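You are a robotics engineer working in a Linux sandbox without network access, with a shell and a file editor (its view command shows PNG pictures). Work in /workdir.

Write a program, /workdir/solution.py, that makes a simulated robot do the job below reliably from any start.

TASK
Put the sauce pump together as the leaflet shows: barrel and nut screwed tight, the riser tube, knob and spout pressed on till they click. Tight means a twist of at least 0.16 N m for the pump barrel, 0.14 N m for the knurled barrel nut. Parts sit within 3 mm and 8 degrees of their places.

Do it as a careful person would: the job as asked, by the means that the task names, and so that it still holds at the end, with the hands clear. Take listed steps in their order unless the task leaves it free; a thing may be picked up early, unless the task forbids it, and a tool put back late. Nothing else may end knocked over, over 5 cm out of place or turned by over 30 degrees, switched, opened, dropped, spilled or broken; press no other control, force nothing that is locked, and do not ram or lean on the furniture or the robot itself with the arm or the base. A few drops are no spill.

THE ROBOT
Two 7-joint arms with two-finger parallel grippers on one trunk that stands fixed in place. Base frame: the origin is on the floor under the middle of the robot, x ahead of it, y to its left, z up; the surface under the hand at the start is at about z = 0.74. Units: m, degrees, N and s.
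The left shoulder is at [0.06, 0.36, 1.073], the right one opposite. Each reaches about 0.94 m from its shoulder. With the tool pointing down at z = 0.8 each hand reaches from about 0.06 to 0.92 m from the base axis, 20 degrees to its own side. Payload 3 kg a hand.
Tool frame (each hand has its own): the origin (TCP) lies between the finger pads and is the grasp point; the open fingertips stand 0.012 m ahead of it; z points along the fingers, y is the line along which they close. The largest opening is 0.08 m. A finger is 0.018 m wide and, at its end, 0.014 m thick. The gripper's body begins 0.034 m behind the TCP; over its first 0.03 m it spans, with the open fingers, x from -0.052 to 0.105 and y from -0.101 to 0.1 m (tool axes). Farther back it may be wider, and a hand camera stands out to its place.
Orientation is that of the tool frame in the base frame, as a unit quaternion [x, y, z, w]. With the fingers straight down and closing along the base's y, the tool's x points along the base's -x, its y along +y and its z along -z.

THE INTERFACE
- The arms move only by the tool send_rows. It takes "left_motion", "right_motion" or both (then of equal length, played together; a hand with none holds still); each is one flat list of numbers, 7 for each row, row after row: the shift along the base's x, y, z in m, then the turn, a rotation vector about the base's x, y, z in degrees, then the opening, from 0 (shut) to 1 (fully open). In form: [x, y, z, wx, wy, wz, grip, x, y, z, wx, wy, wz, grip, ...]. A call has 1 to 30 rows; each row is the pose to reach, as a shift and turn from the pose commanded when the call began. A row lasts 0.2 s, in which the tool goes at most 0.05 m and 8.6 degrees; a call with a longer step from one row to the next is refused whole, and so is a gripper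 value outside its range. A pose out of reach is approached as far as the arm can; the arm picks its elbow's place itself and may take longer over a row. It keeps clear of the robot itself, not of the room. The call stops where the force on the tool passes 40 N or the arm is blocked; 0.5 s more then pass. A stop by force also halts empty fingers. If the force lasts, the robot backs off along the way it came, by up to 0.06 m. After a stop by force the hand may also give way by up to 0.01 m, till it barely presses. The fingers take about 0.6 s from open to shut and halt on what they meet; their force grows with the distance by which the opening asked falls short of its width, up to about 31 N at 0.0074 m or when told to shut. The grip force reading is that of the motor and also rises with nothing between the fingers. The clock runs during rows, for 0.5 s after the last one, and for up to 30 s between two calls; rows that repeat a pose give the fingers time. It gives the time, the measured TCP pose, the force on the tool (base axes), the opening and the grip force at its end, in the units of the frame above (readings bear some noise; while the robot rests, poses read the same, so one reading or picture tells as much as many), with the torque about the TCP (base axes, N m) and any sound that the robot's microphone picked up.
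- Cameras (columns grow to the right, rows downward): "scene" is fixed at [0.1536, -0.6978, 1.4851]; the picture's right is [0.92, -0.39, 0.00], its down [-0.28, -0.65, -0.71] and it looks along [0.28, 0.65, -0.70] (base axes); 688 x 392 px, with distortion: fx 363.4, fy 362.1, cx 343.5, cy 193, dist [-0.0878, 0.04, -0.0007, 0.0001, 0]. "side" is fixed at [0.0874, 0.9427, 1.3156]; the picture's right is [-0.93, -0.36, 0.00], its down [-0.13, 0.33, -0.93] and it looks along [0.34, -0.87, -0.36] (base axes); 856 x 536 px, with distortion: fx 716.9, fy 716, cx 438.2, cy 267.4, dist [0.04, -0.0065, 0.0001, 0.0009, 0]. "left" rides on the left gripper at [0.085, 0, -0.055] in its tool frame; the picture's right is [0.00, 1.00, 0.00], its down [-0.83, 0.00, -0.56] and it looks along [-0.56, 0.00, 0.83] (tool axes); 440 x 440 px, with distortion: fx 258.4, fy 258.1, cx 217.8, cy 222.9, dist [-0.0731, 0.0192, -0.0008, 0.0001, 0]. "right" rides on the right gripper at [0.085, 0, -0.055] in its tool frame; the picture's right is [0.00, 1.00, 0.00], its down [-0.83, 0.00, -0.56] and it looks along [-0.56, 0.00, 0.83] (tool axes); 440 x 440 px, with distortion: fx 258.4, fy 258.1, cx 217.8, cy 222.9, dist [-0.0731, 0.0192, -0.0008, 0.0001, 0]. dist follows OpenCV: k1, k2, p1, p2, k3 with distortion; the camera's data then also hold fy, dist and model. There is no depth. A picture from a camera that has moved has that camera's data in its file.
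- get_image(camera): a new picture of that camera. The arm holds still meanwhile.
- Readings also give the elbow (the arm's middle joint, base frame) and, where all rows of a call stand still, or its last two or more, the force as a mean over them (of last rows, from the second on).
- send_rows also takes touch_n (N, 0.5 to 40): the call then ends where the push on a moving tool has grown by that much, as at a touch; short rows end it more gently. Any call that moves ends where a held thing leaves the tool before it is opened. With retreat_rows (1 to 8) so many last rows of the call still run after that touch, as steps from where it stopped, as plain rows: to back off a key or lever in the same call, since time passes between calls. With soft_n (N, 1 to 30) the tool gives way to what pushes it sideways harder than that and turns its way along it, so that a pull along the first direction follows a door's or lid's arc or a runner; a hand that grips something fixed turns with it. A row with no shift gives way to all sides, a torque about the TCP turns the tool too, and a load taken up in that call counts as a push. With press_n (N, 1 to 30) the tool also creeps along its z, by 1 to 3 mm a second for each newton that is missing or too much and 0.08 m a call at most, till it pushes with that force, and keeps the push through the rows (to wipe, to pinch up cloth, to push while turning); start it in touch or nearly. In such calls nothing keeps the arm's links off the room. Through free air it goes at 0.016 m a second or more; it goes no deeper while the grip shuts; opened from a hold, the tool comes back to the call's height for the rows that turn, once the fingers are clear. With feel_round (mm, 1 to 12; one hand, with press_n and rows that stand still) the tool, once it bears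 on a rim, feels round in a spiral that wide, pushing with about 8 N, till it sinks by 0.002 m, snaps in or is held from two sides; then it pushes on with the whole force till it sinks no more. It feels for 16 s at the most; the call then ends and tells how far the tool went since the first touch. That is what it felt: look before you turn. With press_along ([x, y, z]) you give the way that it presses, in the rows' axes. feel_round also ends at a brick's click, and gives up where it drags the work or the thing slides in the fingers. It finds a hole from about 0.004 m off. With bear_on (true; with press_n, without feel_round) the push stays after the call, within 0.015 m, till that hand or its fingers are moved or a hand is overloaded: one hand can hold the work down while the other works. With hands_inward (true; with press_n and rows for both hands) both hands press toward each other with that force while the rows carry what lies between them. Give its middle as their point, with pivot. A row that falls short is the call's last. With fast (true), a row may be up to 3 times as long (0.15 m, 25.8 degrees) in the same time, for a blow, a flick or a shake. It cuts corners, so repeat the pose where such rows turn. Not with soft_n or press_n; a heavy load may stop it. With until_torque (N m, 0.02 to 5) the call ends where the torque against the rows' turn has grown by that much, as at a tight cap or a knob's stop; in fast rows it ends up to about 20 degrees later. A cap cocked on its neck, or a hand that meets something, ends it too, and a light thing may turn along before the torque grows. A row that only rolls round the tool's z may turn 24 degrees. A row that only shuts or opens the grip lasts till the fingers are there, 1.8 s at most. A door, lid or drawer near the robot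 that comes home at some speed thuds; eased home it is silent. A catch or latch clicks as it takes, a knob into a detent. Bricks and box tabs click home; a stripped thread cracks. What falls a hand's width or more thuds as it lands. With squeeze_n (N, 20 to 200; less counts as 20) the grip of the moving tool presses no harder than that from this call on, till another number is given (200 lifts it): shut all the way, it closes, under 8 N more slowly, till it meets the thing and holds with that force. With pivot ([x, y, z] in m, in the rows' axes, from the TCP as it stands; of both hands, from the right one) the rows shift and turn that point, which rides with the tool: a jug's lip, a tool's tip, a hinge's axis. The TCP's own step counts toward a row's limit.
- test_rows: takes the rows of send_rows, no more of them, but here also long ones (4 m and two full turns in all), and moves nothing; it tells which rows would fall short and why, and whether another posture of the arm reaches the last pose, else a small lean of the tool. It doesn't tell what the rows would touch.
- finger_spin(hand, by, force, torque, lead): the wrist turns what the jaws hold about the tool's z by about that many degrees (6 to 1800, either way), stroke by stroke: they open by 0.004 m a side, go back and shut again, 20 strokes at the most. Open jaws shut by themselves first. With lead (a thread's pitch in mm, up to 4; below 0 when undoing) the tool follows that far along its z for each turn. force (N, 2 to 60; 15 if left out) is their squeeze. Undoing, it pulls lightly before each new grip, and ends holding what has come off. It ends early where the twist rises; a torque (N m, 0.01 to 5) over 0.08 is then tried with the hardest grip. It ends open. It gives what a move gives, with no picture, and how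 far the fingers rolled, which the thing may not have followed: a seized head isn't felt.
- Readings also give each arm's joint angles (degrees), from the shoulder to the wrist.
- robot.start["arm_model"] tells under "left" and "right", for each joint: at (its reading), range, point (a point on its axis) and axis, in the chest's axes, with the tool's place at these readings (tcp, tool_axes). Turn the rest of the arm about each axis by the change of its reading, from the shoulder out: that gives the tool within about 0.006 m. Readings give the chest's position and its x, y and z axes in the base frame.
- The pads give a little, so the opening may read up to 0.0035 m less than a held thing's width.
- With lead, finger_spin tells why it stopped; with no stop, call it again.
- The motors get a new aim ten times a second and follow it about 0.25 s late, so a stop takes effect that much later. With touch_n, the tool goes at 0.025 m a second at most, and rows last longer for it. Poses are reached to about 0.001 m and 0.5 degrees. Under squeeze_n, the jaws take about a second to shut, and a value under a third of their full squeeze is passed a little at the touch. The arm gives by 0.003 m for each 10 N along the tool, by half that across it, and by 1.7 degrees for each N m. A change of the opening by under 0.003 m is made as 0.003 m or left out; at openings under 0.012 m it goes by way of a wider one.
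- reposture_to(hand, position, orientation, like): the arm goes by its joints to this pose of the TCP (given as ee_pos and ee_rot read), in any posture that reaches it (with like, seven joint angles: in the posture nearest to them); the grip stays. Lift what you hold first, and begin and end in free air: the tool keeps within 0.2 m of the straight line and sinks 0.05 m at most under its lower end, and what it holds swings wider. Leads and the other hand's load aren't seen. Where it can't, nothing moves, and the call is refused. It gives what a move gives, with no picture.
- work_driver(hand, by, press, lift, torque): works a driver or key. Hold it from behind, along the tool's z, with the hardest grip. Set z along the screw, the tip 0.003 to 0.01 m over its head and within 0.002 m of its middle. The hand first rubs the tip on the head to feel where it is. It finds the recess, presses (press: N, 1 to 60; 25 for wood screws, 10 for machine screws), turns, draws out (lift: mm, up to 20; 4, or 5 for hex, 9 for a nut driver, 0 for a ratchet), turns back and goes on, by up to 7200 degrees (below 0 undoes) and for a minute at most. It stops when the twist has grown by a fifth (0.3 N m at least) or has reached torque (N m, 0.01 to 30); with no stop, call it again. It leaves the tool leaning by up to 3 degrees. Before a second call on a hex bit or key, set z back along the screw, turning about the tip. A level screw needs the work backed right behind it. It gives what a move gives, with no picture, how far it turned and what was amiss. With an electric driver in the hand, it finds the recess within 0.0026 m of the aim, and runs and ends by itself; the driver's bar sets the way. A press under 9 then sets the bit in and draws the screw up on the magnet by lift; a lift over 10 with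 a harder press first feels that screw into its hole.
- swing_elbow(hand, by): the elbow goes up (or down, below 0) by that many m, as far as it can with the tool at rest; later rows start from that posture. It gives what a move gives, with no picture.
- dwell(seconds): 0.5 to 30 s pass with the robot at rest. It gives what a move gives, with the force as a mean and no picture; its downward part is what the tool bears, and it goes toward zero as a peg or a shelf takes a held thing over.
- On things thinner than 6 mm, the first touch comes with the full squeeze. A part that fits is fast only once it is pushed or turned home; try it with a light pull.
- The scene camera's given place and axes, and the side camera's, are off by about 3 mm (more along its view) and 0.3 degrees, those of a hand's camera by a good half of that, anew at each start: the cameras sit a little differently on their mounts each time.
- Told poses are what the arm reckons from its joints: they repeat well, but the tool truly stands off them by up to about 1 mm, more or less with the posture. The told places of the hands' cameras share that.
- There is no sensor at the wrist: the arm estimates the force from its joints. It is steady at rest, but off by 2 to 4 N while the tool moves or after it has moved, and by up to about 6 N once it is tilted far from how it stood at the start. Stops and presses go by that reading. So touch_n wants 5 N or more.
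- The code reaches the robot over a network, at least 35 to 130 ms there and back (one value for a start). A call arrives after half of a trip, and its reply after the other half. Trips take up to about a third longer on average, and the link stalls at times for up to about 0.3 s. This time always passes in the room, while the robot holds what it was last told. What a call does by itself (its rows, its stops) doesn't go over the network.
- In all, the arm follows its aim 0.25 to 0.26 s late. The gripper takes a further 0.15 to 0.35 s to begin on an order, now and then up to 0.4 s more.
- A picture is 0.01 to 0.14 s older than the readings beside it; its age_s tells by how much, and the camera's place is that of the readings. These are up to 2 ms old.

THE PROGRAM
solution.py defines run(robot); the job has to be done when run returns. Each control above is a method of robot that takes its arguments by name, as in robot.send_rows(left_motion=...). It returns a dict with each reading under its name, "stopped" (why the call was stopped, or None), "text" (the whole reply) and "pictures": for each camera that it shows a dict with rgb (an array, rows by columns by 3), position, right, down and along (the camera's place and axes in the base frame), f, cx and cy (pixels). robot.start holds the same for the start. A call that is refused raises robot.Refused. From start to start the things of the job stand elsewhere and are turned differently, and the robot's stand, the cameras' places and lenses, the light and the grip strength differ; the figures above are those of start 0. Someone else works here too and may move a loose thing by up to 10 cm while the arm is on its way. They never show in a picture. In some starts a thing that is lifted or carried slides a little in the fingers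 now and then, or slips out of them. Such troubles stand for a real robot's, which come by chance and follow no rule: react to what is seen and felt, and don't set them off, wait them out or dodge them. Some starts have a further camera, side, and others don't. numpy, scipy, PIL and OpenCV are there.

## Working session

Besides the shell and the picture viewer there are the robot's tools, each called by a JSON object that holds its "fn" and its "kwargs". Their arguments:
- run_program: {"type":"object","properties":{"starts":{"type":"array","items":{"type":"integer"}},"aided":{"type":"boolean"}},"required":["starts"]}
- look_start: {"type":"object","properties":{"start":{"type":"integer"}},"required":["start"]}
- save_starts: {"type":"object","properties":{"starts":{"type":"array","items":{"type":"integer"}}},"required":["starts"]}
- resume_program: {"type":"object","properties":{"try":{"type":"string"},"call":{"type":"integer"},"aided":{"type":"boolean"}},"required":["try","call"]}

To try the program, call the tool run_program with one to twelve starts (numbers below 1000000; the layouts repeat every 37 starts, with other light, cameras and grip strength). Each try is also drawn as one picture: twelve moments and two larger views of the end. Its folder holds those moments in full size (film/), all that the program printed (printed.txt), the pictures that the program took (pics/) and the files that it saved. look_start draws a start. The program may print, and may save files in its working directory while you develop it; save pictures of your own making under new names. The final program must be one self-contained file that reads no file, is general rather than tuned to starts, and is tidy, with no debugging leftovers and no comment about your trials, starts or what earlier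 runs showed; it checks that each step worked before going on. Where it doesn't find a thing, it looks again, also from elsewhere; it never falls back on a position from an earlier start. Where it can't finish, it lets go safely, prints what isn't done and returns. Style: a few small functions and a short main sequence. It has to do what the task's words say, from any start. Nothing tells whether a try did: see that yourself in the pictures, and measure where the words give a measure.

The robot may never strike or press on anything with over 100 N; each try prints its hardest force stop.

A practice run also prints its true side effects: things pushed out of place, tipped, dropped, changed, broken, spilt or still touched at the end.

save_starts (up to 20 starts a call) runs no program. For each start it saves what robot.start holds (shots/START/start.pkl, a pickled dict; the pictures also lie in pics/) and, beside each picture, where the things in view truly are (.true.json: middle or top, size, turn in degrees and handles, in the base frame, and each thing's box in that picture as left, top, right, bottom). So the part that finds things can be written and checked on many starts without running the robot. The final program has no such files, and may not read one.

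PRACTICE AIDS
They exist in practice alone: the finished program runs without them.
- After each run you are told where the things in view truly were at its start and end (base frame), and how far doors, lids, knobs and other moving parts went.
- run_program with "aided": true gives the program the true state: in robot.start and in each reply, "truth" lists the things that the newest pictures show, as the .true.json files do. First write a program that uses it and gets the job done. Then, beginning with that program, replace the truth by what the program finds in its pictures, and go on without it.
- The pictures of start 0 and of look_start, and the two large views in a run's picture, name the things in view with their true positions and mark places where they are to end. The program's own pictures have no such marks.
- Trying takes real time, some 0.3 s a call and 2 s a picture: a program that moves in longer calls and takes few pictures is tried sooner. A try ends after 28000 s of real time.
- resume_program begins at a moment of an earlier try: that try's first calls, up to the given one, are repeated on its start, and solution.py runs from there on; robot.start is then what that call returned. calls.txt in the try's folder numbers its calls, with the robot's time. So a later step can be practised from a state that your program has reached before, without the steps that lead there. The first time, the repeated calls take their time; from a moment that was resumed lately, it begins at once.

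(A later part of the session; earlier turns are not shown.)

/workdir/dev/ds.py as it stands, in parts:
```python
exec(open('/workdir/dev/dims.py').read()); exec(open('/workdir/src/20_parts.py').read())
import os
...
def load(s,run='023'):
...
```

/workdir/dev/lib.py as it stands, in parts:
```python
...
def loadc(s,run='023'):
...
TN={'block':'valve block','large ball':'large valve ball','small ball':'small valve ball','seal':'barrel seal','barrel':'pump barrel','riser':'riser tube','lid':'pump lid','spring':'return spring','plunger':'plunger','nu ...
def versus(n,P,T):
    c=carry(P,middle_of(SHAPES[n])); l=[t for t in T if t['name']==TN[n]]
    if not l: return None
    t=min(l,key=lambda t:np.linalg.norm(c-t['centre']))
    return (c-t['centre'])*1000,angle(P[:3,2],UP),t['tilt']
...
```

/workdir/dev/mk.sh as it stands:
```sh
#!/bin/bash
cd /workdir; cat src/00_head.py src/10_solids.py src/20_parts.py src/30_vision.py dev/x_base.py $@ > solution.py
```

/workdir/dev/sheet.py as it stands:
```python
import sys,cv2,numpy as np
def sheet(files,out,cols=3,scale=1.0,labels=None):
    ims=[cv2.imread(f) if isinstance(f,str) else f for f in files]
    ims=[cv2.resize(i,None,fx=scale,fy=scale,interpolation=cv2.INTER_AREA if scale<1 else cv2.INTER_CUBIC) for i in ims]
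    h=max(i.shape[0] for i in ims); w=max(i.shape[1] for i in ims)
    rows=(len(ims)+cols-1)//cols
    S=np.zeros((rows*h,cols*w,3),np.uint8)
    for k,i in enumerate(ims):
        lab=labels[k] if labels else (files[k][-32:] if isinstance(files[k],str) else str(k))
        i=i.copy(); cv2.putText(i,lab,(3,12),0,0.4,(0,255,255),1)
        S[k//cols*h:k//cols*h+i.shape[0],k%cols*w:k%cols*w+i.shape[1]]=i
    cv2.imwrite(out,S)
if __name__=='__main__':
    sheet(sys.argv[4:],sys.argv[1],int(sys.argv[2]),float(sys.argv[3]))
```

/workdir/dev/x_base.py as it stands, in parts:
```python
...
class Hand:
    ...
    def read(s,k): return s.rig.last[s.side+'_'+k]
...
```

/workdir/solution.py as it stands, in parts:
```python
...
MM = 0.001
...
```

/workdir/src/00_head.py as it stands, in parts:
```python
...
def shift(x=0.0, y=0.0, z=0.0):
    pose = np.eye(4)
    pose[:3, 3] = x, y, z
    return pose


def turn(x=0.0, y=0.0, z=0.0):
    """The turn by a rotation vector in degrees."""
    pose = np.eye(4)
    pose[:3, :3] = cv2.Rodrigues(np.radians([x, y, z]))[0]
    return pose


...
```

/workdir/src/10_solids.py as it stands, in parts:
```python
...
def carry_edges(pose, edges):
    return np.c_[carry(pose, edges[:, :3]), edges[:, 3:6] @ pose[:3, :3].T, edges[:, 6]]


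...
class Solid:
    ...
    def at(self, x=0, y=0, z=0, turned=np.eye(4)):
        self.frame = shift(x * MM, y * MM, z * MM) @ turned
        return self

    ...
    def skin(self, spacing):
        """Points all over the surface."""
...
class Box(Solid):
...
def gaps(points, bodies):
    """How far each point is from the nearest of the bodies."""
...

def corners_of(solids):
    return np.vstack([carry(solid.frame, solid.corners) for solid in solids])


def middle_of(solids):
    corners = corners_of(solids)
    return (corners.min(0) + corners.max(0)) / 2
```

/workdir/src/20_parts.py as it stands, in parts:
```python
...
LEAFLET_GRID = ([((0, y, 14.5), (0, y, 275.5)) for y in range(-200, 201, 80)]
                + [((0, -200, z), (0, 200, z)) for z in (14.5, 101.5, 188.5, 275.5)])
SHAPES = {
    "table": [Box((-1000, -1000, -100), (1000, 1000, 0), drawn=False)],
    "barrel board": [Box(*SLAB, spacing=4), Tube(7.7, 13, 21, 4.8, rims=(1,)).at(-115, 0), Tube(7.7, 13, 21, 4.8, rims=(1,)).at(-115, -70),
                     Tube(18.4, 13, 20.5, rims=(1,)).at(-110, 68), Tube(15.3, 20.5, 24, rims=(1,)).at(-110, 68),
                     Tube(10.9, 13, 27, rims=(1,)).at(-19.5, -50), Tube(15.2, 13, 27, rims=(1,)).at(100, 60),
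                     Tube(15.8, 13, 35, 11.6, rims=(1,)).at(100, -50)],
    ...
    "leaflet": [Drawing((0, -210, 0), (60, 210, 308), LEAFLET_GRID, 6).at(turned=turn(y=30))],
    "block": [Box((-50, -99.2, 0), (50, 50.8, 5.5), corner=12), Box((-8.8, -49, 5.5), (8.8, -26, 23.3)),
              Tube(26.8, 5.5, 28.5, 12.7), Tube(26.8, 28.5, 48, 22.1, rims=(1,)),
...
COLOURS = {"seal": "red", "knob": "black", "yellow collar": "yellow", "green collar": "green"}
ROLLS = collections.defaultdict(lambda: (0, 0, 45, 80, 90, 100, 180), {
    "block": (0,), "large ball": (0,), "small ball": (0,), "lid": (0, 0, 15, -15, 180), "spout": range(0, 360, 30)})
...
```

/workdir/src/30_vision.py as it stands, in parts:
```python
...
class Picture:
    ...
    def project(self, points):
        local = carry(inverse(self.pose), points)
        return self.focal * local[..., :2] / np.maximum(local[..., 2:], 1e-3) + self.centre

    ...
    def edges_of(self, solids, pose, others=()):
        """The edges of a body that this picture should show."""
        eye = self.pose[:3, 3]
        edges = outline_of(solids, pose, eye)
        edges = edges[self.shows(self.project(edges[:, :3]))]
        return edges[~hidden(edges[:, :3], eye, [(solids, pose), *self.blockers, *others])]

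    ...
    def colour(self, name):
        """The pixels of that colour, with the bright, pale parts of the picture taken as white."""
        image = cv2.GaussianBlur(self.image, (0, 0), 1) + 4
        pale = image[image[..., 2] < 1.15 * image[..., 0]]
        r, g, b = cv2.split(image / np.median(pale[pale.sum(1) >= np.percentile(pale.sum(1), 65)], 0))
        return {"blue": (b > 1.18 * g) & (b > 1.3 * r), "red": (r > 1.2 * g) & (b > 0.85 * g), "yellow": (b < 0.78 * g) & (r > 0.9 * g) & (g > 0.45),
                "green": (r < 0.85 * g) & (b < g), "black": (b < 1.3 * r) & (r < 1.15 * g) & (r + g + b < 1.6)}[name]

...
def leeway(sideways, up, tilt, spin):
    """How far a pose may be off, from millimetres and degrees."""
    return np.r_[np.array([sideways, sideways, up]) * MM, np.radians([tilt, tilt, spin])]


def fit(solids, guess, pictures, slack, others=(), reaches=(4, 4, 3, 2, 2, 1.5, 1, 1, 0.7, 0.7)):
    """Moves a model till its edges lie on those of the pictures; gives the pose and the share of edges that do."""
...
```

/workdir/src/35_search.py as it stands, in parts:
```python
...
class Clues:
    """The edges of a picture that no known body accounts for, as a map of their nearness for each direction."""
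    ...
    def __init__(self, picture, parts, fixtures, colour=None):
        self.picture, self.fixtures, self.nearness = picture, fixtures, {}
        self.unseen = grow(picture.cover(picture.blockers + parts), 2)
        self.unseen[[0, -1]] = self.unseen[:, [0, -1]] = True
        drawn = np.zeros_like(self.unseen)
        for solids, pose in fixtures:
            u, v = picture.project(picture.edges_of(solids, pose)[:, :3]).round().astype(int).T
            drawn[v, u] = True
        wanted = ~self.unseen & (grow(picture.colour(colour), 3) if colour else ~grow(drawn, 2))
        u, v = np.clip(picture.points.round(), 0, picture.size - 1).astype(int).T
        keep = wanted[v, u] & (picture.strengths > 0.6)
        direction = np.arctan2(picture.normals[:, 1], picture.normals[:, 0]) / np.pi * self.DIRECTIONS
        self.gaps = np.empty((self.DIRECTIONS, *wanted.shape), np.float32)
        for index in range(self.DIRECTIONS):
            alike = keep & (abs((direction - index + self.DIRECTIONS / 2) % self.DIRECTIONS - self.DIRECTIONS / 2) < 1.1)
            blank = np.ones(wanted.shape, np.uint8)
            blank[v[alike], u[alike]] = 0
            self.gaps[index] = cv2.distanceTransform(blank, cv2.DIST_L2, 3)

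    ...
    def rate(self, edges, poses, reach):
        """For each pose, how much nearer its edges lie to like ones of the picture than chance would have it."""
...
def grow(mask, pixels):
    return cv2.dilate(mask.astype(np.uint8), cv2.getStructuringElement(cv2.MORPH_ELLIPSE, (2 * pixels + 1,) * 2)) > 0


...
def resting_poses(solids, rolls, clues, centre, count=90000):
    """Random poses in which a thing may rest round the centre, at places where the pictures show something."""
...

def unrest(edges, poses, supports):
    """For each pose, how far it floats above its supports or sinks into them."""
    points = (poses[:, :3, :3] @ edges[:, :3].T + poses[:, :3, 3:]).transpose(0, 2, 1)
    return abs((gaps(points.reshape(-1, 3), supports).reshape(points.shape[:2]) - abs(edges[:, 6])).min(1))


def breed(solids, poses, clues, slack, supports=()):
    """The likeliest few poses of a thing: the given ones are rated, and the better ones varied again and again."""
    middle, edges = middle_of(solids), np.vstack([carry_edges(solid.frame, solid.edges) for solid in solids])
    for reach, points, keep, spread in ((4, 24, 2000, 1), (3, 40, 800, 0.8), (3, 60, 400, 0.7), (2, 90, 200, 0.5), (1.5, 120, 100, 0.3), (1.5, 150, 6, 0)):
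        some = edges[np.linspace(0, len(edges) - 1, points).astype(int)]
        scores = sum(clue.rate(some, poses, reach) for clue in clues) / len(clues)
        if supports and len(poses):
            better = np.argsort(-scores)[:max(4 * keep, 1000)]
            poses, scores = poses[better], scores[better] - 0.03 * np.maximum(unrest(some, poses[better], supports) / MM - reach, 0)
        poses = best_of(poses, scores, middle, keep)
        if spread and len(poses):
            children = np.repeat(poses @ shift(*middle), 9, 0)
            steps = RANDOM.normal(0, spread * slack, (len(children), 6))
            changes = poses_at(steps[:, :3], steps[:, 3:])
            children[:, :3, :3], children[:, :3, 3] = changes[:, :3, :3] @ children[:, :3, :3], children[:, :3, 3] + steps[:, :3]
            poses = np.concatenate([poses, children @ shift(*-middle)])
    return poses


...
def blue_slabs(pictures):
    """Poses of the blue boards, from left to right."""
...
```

```bash
cd /workdir && python3 - <<'E'
s=open('src/35_search.py').read()
a=s.index('def unrest'); b=s.index('def breed')
s=s[:a]+'''def unrest(skin, poses, supports):
    """For each pose, how far it floats above its supports or sinks into them."""
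    points = (poses[:, :3, :3] @ skin.T + poses[:, :3, 3:]).transpose(0, 2, 1)
    return abs(gaps(points.reshape(-1, 3), supports).reshape(points.shape[:2]).min(1))


def some_of(rows, count):
    return rows[np.linspace(0, len(rows) - 1, count).astype(int)]


'''+s[b:]
s=s.replace('''        some = edges[np.linspace(0, len(edges) - 1, points).astype(int)]
        scores = sum(clue.rate(some, poses, reach) for clue in clues) / len(clues)
''','''        scores = sum(clue.rate(some_of(edges, points), poses, reach) for clue in clues) / len(clues)
''').replace('unrest(some, poses[better], supports)','unrest(skin, poses[better], supports)')
s=s.replace('''    for reach, points, keep, spread in''','''    skin = sparse(skin_of(solids, 3 * MM), 100)
    for reach, points, keep, spread in''')
open('src/35_search.py','w').write(s)
s=open('src/10_solids.py').read()
s=s.replace('''def corners_of(''','''def skin_of(solids, spacing):
    return np.vstack([solid.skin(spacing) for solid in solids])


def sparse(points, count):
    """So many of the points, as far from each other as can be."""
    chosen, distance = [], np.linalg.norm(points - points.mean(0), axis=1)
    for _ in range(count):
        chosen.append(points[distance.argmax()])
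        distance = np.minimum(distance if len(chosen) > 1 else 1, np.linalg.norm(points - chosen[-1], axis=1))
    return np.array(chosen)


def corners_of(''')
open('src/10_solids.py','w').write(s)
s=open('src/20_parts.py').read()
s=s.replace('for z in (14.5, 101.5, 188.5, 275.5)])','for z in (6, 14.5, 101.5, 188.5, 275.5)])')
s=s.replace('''    "block": [Box((-50''','''    "print": [Box((0, -210, 22), (1, 210, 308), drawn=False).at(turned=turn(y=30))],
    "block": [Box((-50''')
open('src/20_parts.py','w').write(s)
E
cat > /tmp/s1.py <<'E'
exec(open('/workdir/dev/lib.py').read())
def slack_of(n):
    k=np.degrees(3*MM/(np.linalg.norm(np.ptp(corners_of(SHAPES[n]),axis=0))/2))
    return leeway(3,0.3 if n in('block','leaflet') else 3,0.01 if n in ('block','leaflet','large ball','small ball') else k,k)
res=[]
for s in map(int,sys.argv[2:]):
    ps,T=loadc(s); K={}; B={}
    for b,P,h in zip(('barrel board','lid board'),blue_slabs([ps['Lw'],ps['Rw']]),'LR'):
        P1,a=fit(SHAPES[b][:1],P,[ps[h+k] for k in 'w0123'],leeway(10,0.3,0.01,3),reaches=(8,6,4,3,2,1.5,1,1,0.7)); t=T[b]
        B[b]=(SHAPES[b],P1)
    t=T['sauce pump leaflet']; P=shift(*t['centre'][:2],0.74)@turn(z=t['yaw']+90)@shift(x=-0.0995)
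    P,a=fit(SHAPES['leaflet'],P,[ps[k] for k in ('Lw','Rw','L0','R0','L1','R1')],slack_of('leaflet'))
    B['leaflet']=(SHAPES['leaflet'],P); K['print']=(SHAPES['print'],P)
    sup=list(B.values())+[(SHAPES['table'],shift(z=0.74))]
    for h,b,names in (('L','barrel board',('block','seal','barrel','plunger','spring','riser','large ball','small ball')),('R','lid board',('yellow collar','green collar','lid','nut','knob','spout'))):
        pics=[ps[h+k] for k in 'w0123']
        for n in names:
            t0=time.time(); known=list(K.values())
            clues=[Clues(p,known,list(B.values()),COLOURS.get(n)) for p in pics]; t1=time.time()
            c=breed(SHAPES[n],resting_poses(SHAPES[n],ROLLS[n],clues,B[b][1][:3,3]),clues,slack_of(n),sup); t2=time.time()
            r=sorted((fit(SHAPES[n],P,pics,slack_of(n)*(1,1,0.3,0.5,0.5,1),known[1:],reaches=(2,2,1.5,1,1,0.7)) for P in c),key=lambda r:-r[1])
            E=np.vstack([carry_edges(so.frame,so.edges) for so in SHAPES[n]]); rows=[]
            for P,a in r:
                e,ti,tt=versus(n,P,T.values())
                if n in('spring','seal','nut','yellow collar','green collar'): ti,tt=min(ti,180-ti),min(tt,180-tt)
                rows.append((a,float(sum(cl.rate(E,P[None],1.5) for cl in clues)[0]/5),np.linalg.norm(e),abs(ti-tt),P))
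            good=[x for x in rows if x[2]<6 and x[3]<25]
            if good: K[n]=(SHAPES[n],good[0][4])
            res.append((s,n,rows))
pickle.dump(res,open(sys.argv[1],'wb'))
E
cat > /tmp/s2.py <<'E'
import pickle,collections,numpy as np
res=pickle.load(open('/tmp/o1','rb'))+pickle.load(open('/tmp/o2','rb'))
by=collections.defaultdict(list)
for s,n,rows in res: by[n].append((s,rows))
for n,l in by.items():
    ga,gr,fa,fr,bad,err=[],[],[],[],[],[]
    for s,rows in l:
        good=[x for x in rows if x[2]<6 and x[3]<25]; far=[x for x in rows if x[2]>25]
        if good: ga.append(good[0][0]); gr.append(good[0][1]); err.append(good[0][2])
        if far: fa.append(max(x[0] for x in far)); fr.append(max(x[1] for x in far))
        if not good: bad.append(f'{s}:missing')
        elif rows[0] is not good[0]: bad.append(f'{s}:{rows[0][2]:.0f}mm/{rows[0][3]:.0f}d a{rows[0][0]:.2f}>{good[0][0]:.2f} r{rows[0][1]:.2f}/{good[0][1]:.2f}')
    print(f'{n:13s} true a {min(ga):.2f}/{np.median(ga):.2f} r {min(gr):.2f}/{np.median(gr):.2f} | false a {max(fa+[0]):.2f} r {max(fr+[0]):.2f} | err {np.median(err):.1f}/{max(err):.1f}',bad)
E
cat > /tmp/go.sh <<'E'
export OMP_NUM_THREADS=1 OPENBLAS_NUM_THREADS=1; python3 /tmp/s1.py /tmp/o1 38 40 45 47 54 57 & python3 /tmp/s1.py /tmp/o2 59 65 39 41 42 43; wait; python3 /tmp/s2.py
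E
time bash /tmp/go.sh
```

```text
block         true a 0.43/0.54 r 0.29/0.31 | false a 0.36 r 0.23 | err 1.2/2.7 []
seal          true a 0.57/0.66 r 0.66/0.69 | false a 0.00 r 0.00 | err 1.1/3.5 []
barrel        true a 0.45/0.53 r 0.33/0.36 | false a 0.36 r 0.24 | err 1.1/2.2 []
plunger       true a 0.42/0.60 r 0.25/0.39 | false a 0.29 r 0.25 | err 1.2/2.2 []
spring        true a 0.30/0.37 r 0.23/0.32 | false a 0.19 r 0.17 | err 1.1/2.3 []
riser         true a 0.23/0.44 r 0.14/0.19 | false a 0.35 r 0.18 | err 1.5/5.6 ['45:missing', '47:238mm/31d a0.26>0.23 r0.15/0.14', '57:missing', '59:missing', '41:missing']
large ball    true a 0.31/0.50 r 0.21/0.29 | false a 0.46 r 0.28 | err 2.6/5.6 []
small ball    true a 0.39/0.48 r 0.12/0.21 | false a 0.30 r 0.24 | err 2.3/3.8 ['45:missing', '47:missing', '65:missing', '39:missing', '41:missing']
yellow collar true a 0.41/0.62 r 0.35/0.53 | false a 0.00 r 0.00 | err 1.2/3.1 []
green collar  true a 0.46/0.68 r 0.39/0.57 | false a 0.00 r 0.00 | err 1.5/2.8 []
lid           true a 0.53/0.63 r 0.56/0.62 | false a 0.00 r 0.00 | err 1.6/3.8 ['47:11mm/176d a0.56>0.54 r0.55/0.56']
nut           true a 0.50/0.67 r 0.47/0.52 | false a 0.29 r 0.30 | err 1.7/3.7 []
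knob          true a 0.48/0.67 r 0.41/0.53 | false a 0.34 r 0.24 | err 1.4/2.8 ['38:6mm/180d a0.71>0.71 r0.42/0.57', '57:5mm/179d a0.82>0.79 r0.41/0.54', '41:5mm/179d a0.75>0.72 r0.37/0.52', '42:5mm/180d a0.75>0.74 r0.39/0.54']
spout         true a 0.24/0.38 r 0.21/0.30 | false a 0.32 r 0.23 | err 2.6/5.2 ['57:missing', '41:4mm/35d a0.25>0.24 r0.20/0.21', '42:missing']
real	4m14.283s
user	8m17.549s
sys	0m1.921s
```

```bash
cd /workdir && python3 - <<'E'
s=open('src/35_search.py').read()
s=s.replace('''picture.edges_of(solids, pose)[:, :3]).round()''','''picture.edges_of(solids[:1], pose)[:, :3]).round()''')
s=s.replace('''else ~grow(drawn, 2))''','''else ~grow(drawn, 2) & grow(~picture.colour("blue"), 2))''')
open('src/35_search.py','w').write(s)
E
cat > /tmp/s3.py <<'E'
exec(open('/workdir/dev/lib.py').read())
res=pickle.load(open('/tmp/o1','rb'))+pickle.load(open('/tmp/o2','rb'))
ims=[]
for s,n,h in ((45,'riser','L'),(59,'riser','L'),(41,'riser','L'),(42,'spout','R')):
    ps,T=loadc(s); B={}
    for b in ('barrel board','lid board'): t=T[b]; B[b]=(SHAPES[b],shift(*t['centre'][:2],0.74)@turn(z=t['yaw']+90))
    t=T['sauce pump leaflet']; P=shift(*t['centre'][:2],0.74)@turn(z=t['yaw']+90)@shift(x=-0.0995); B['l']=(SHAPES['leaflet'],P)
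    K=[(SHAPES['print'],P)]+[(SHAPES[m],rows[0][4]) for ss,m,rows in res if ss==s and m!=n and rows[0][2]<6]
    for k in 'w0123':
        p=ps[h+k]; c=Clues(p,K,list(B.values())); im=p.image[...,::-1].astype(np.uint8).copy(); im[c.unseen]//=2; im[c.gaps.min(0)==0]=(0,0,255)
        uv=p.project(np.array(T[TN[n]]['centre'])); z=1.8
        ims.append(cv2.warpAffine(im,np.array([[z,0,180-z*uv[0]],[0,z,180-z*uv[1]]]),(360,360),flags=cv2.INTER_NEAREST))
sheet(ims,'/tmp/a.png',5,1)
E
python3 /tmp/s3.py
```

```text
(no output)
```

View /tmp/a.png

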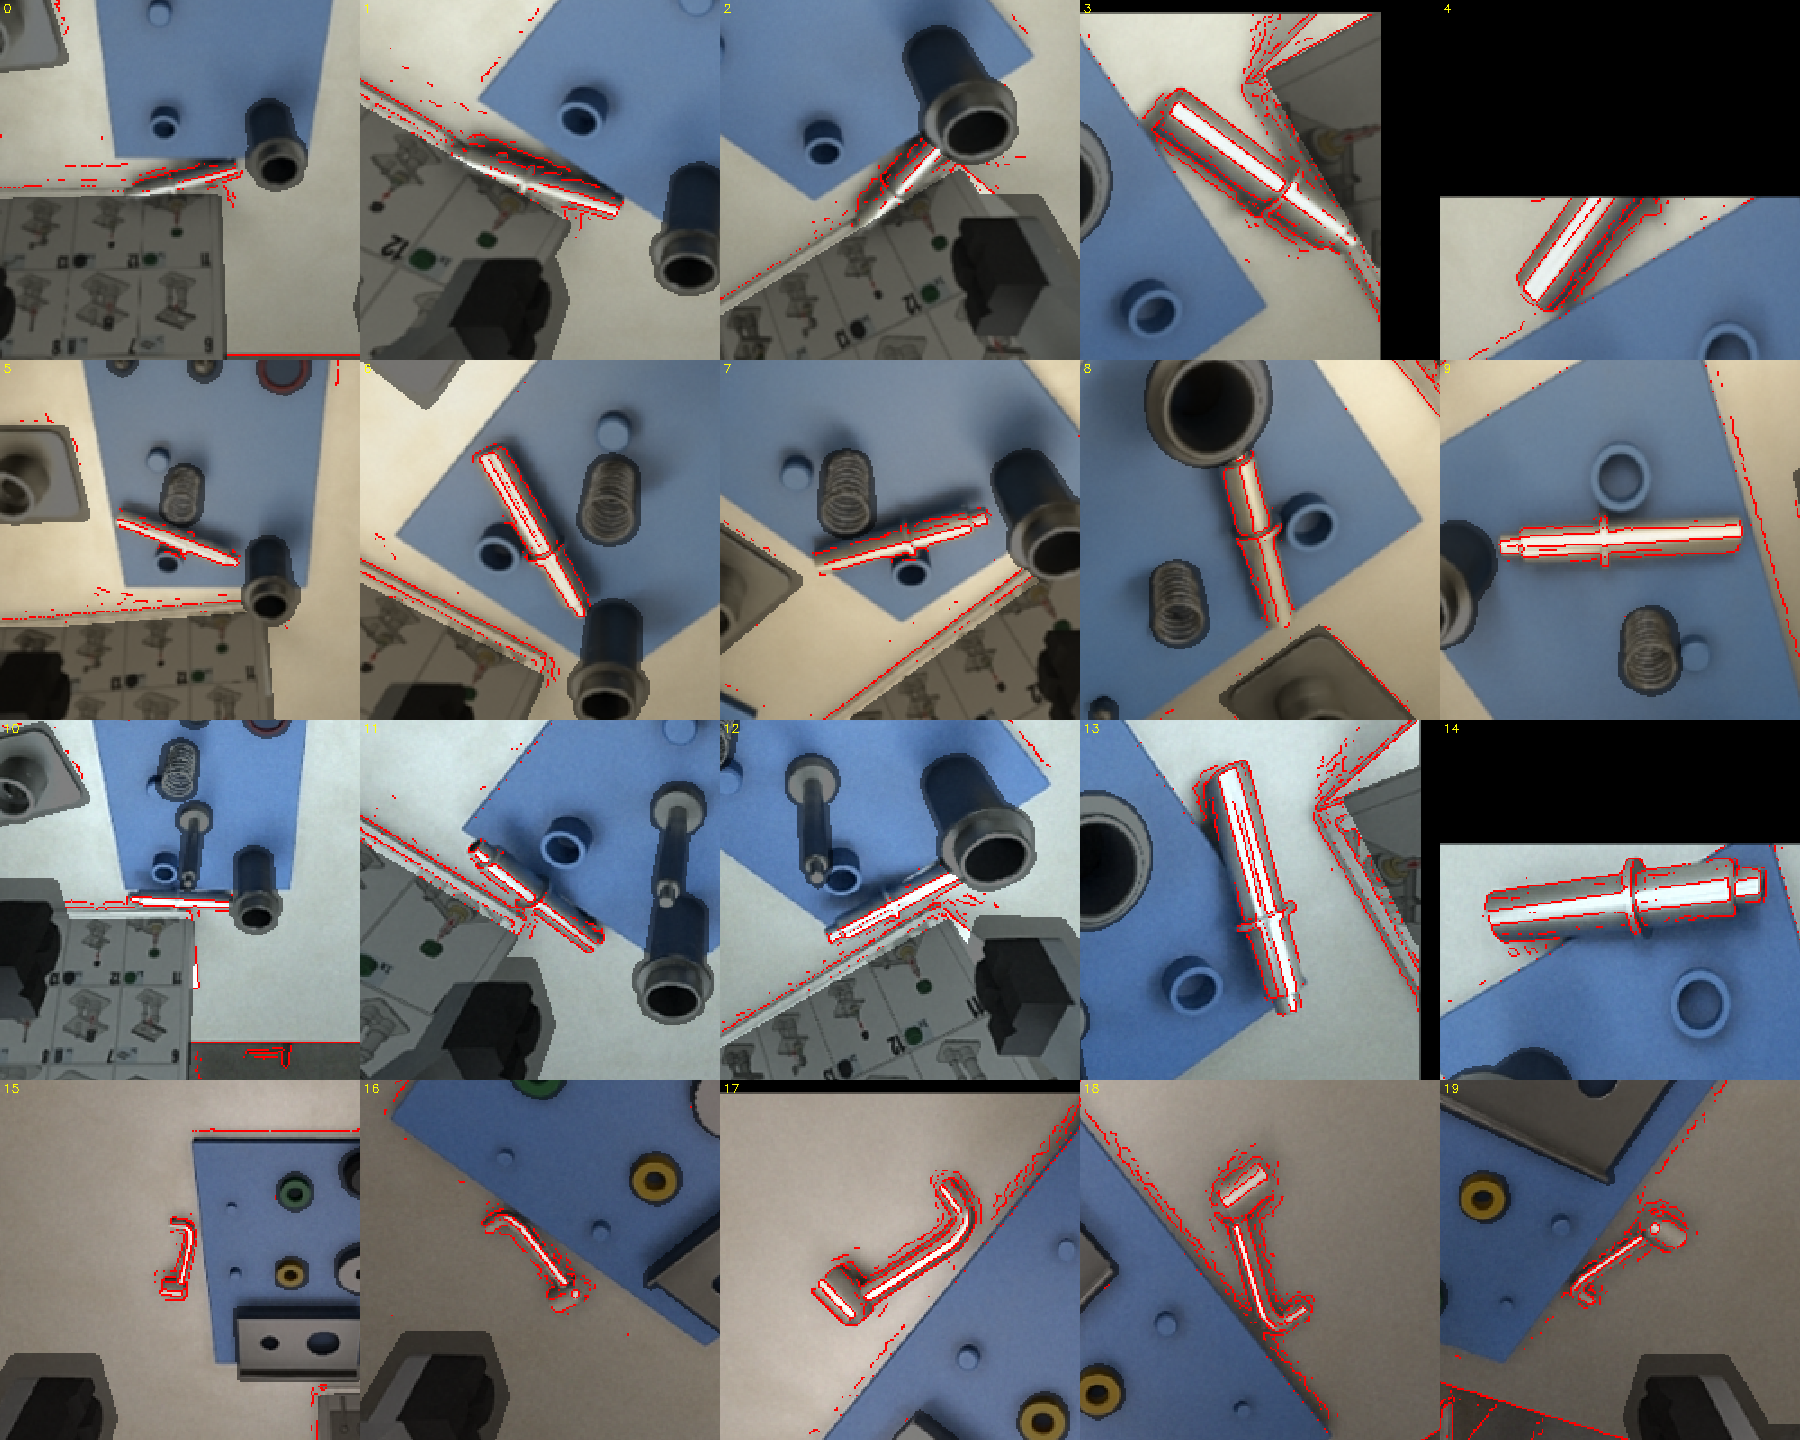

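```bash
cd /workdir && cat > /tmp/s4.py <<'E'
exec(open('/workdir/dev/lib.py').read())
res=pickle.load(open('/tmp/o1','rb'))+pickle.load(open('/tmp/o2','rb'))
for s,n,rows in res:
    if (s,n) in ((45,'riser'),(57,'riser'),(59,'riser'),(41,'riser'),(42,'spout'),(57,'spout'),(41,'spout')):
        print(s,n,[(round(float(a),2),round(r,2),int(e),int(t)) for a,r,e,t,P in rows])
E
python3 /tmp/s4.py; python3 - <<'E'
exec(open('/workdir/dev/lib.py').read())
import cProfile,pstats
s=59; ps,T=loadc(s); B={}
res=pickle.load(open('/tmp/o1','rb'))+pickle.load(open('/tmp/o2','rb')); n='riser'
for b in ('barrel board','lid board'): t=T[b]; B[b]=(SHAPES[b],shift(*t['centre'][:2],0.74)@turn(z=t['yaw']+90))
t=T['sauce pump leaflet']; P=shift(*t['centre'][:2],0.74)@turn(z=t['yaw']+90)@shift(x=-0.0995); B['l']=(SHAPES['leaflet'],P)
K=[(SHAPES['print'],P)]+[(SHAPES[m],rows[0][4]) for ss,m,rows in res if ss==s and m!=n and rows[0][2]<6]
pics=[ps['L'+k] for k in 'w0123']; clues=[Clues(p,K,list(B.values())) for p in pics]
P0=resting_poses(SHAPES[n],ROLLS[n],clues,B['barrel board'][1][:3,3]); print(len(P0))
c=P0[:,:3,:3]@middle_of(SHAPES[n])+P0[:,:3,3]; d=np.linalg.norm(c-T[TN[n]]['centre'],axis=1); print((d<0.01).sum(), len(np.unique(c[:,:2].round(3),axis=0)))
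E
```

```text
45 riser [(0.24, 0.16, 109, 41), (0.23, 0.16, 109, 41), (0.23, 0.16, 111, 41), (0.22, 0.16, 109, 41), (0.22, 0.16, 127, 41), (0.22, 0.16, 126, 41)]
57 riser [(0.3, 0.13, 112, 41), (0.3, 0.13, 110, 42), (0.3, 0.13, 111, 42), (0.18, 0.13, 385, 43), (0.18, 0.15, 477, 48), (0.15, 0.13, 486, 48)]
57 spout [(0.3, 0.29, 6, 27), (0.3, 0.28, 5, 26), (0.3, 0.3, 6, 28), (0.29, 0.27, 5, 26), (0.28, 0.27, 6, 25), (0.27, 0.25, 6, 54)]
59 riser [(0.27, 0.17, 145, 40), (0.26, 0.17, 144, 40), (0.25, 0.17, 141, 40), (0.24, 0.16, 104, 38), (0.24, 0.16, 104, 38), (0.23, 0.16, 104, 39)]
41 riser [(0.19, 0.15, 417, 42), (0.18, 0.15, 419, 42), (0.17, 0.13, 66, 30), (0.15, 0.14, 60, 30), (0.15, 0.14, 73, 35), (0.15, 0.15, 73, 35)]
41 spout [(0.25, 0.2, 3, 35), (0.24, 0.21, 2, 24), (0.22, 0.19, 5, 40), (0.21, 0.21, 6, 48), (0.18, 0.2, 194, 31), (0.17, 0.19, 398, 50)]
42 spout [(0.36, 0.27, 1, 27), (0.31, 0.26, 4, 33), (0.31, 0.23, 13, 1), (0.26, 0.25, 8, 75), (0.26, 0.23, 10, 55), (0.25, 0.24, 9, 75)]
89985
46 9316
```

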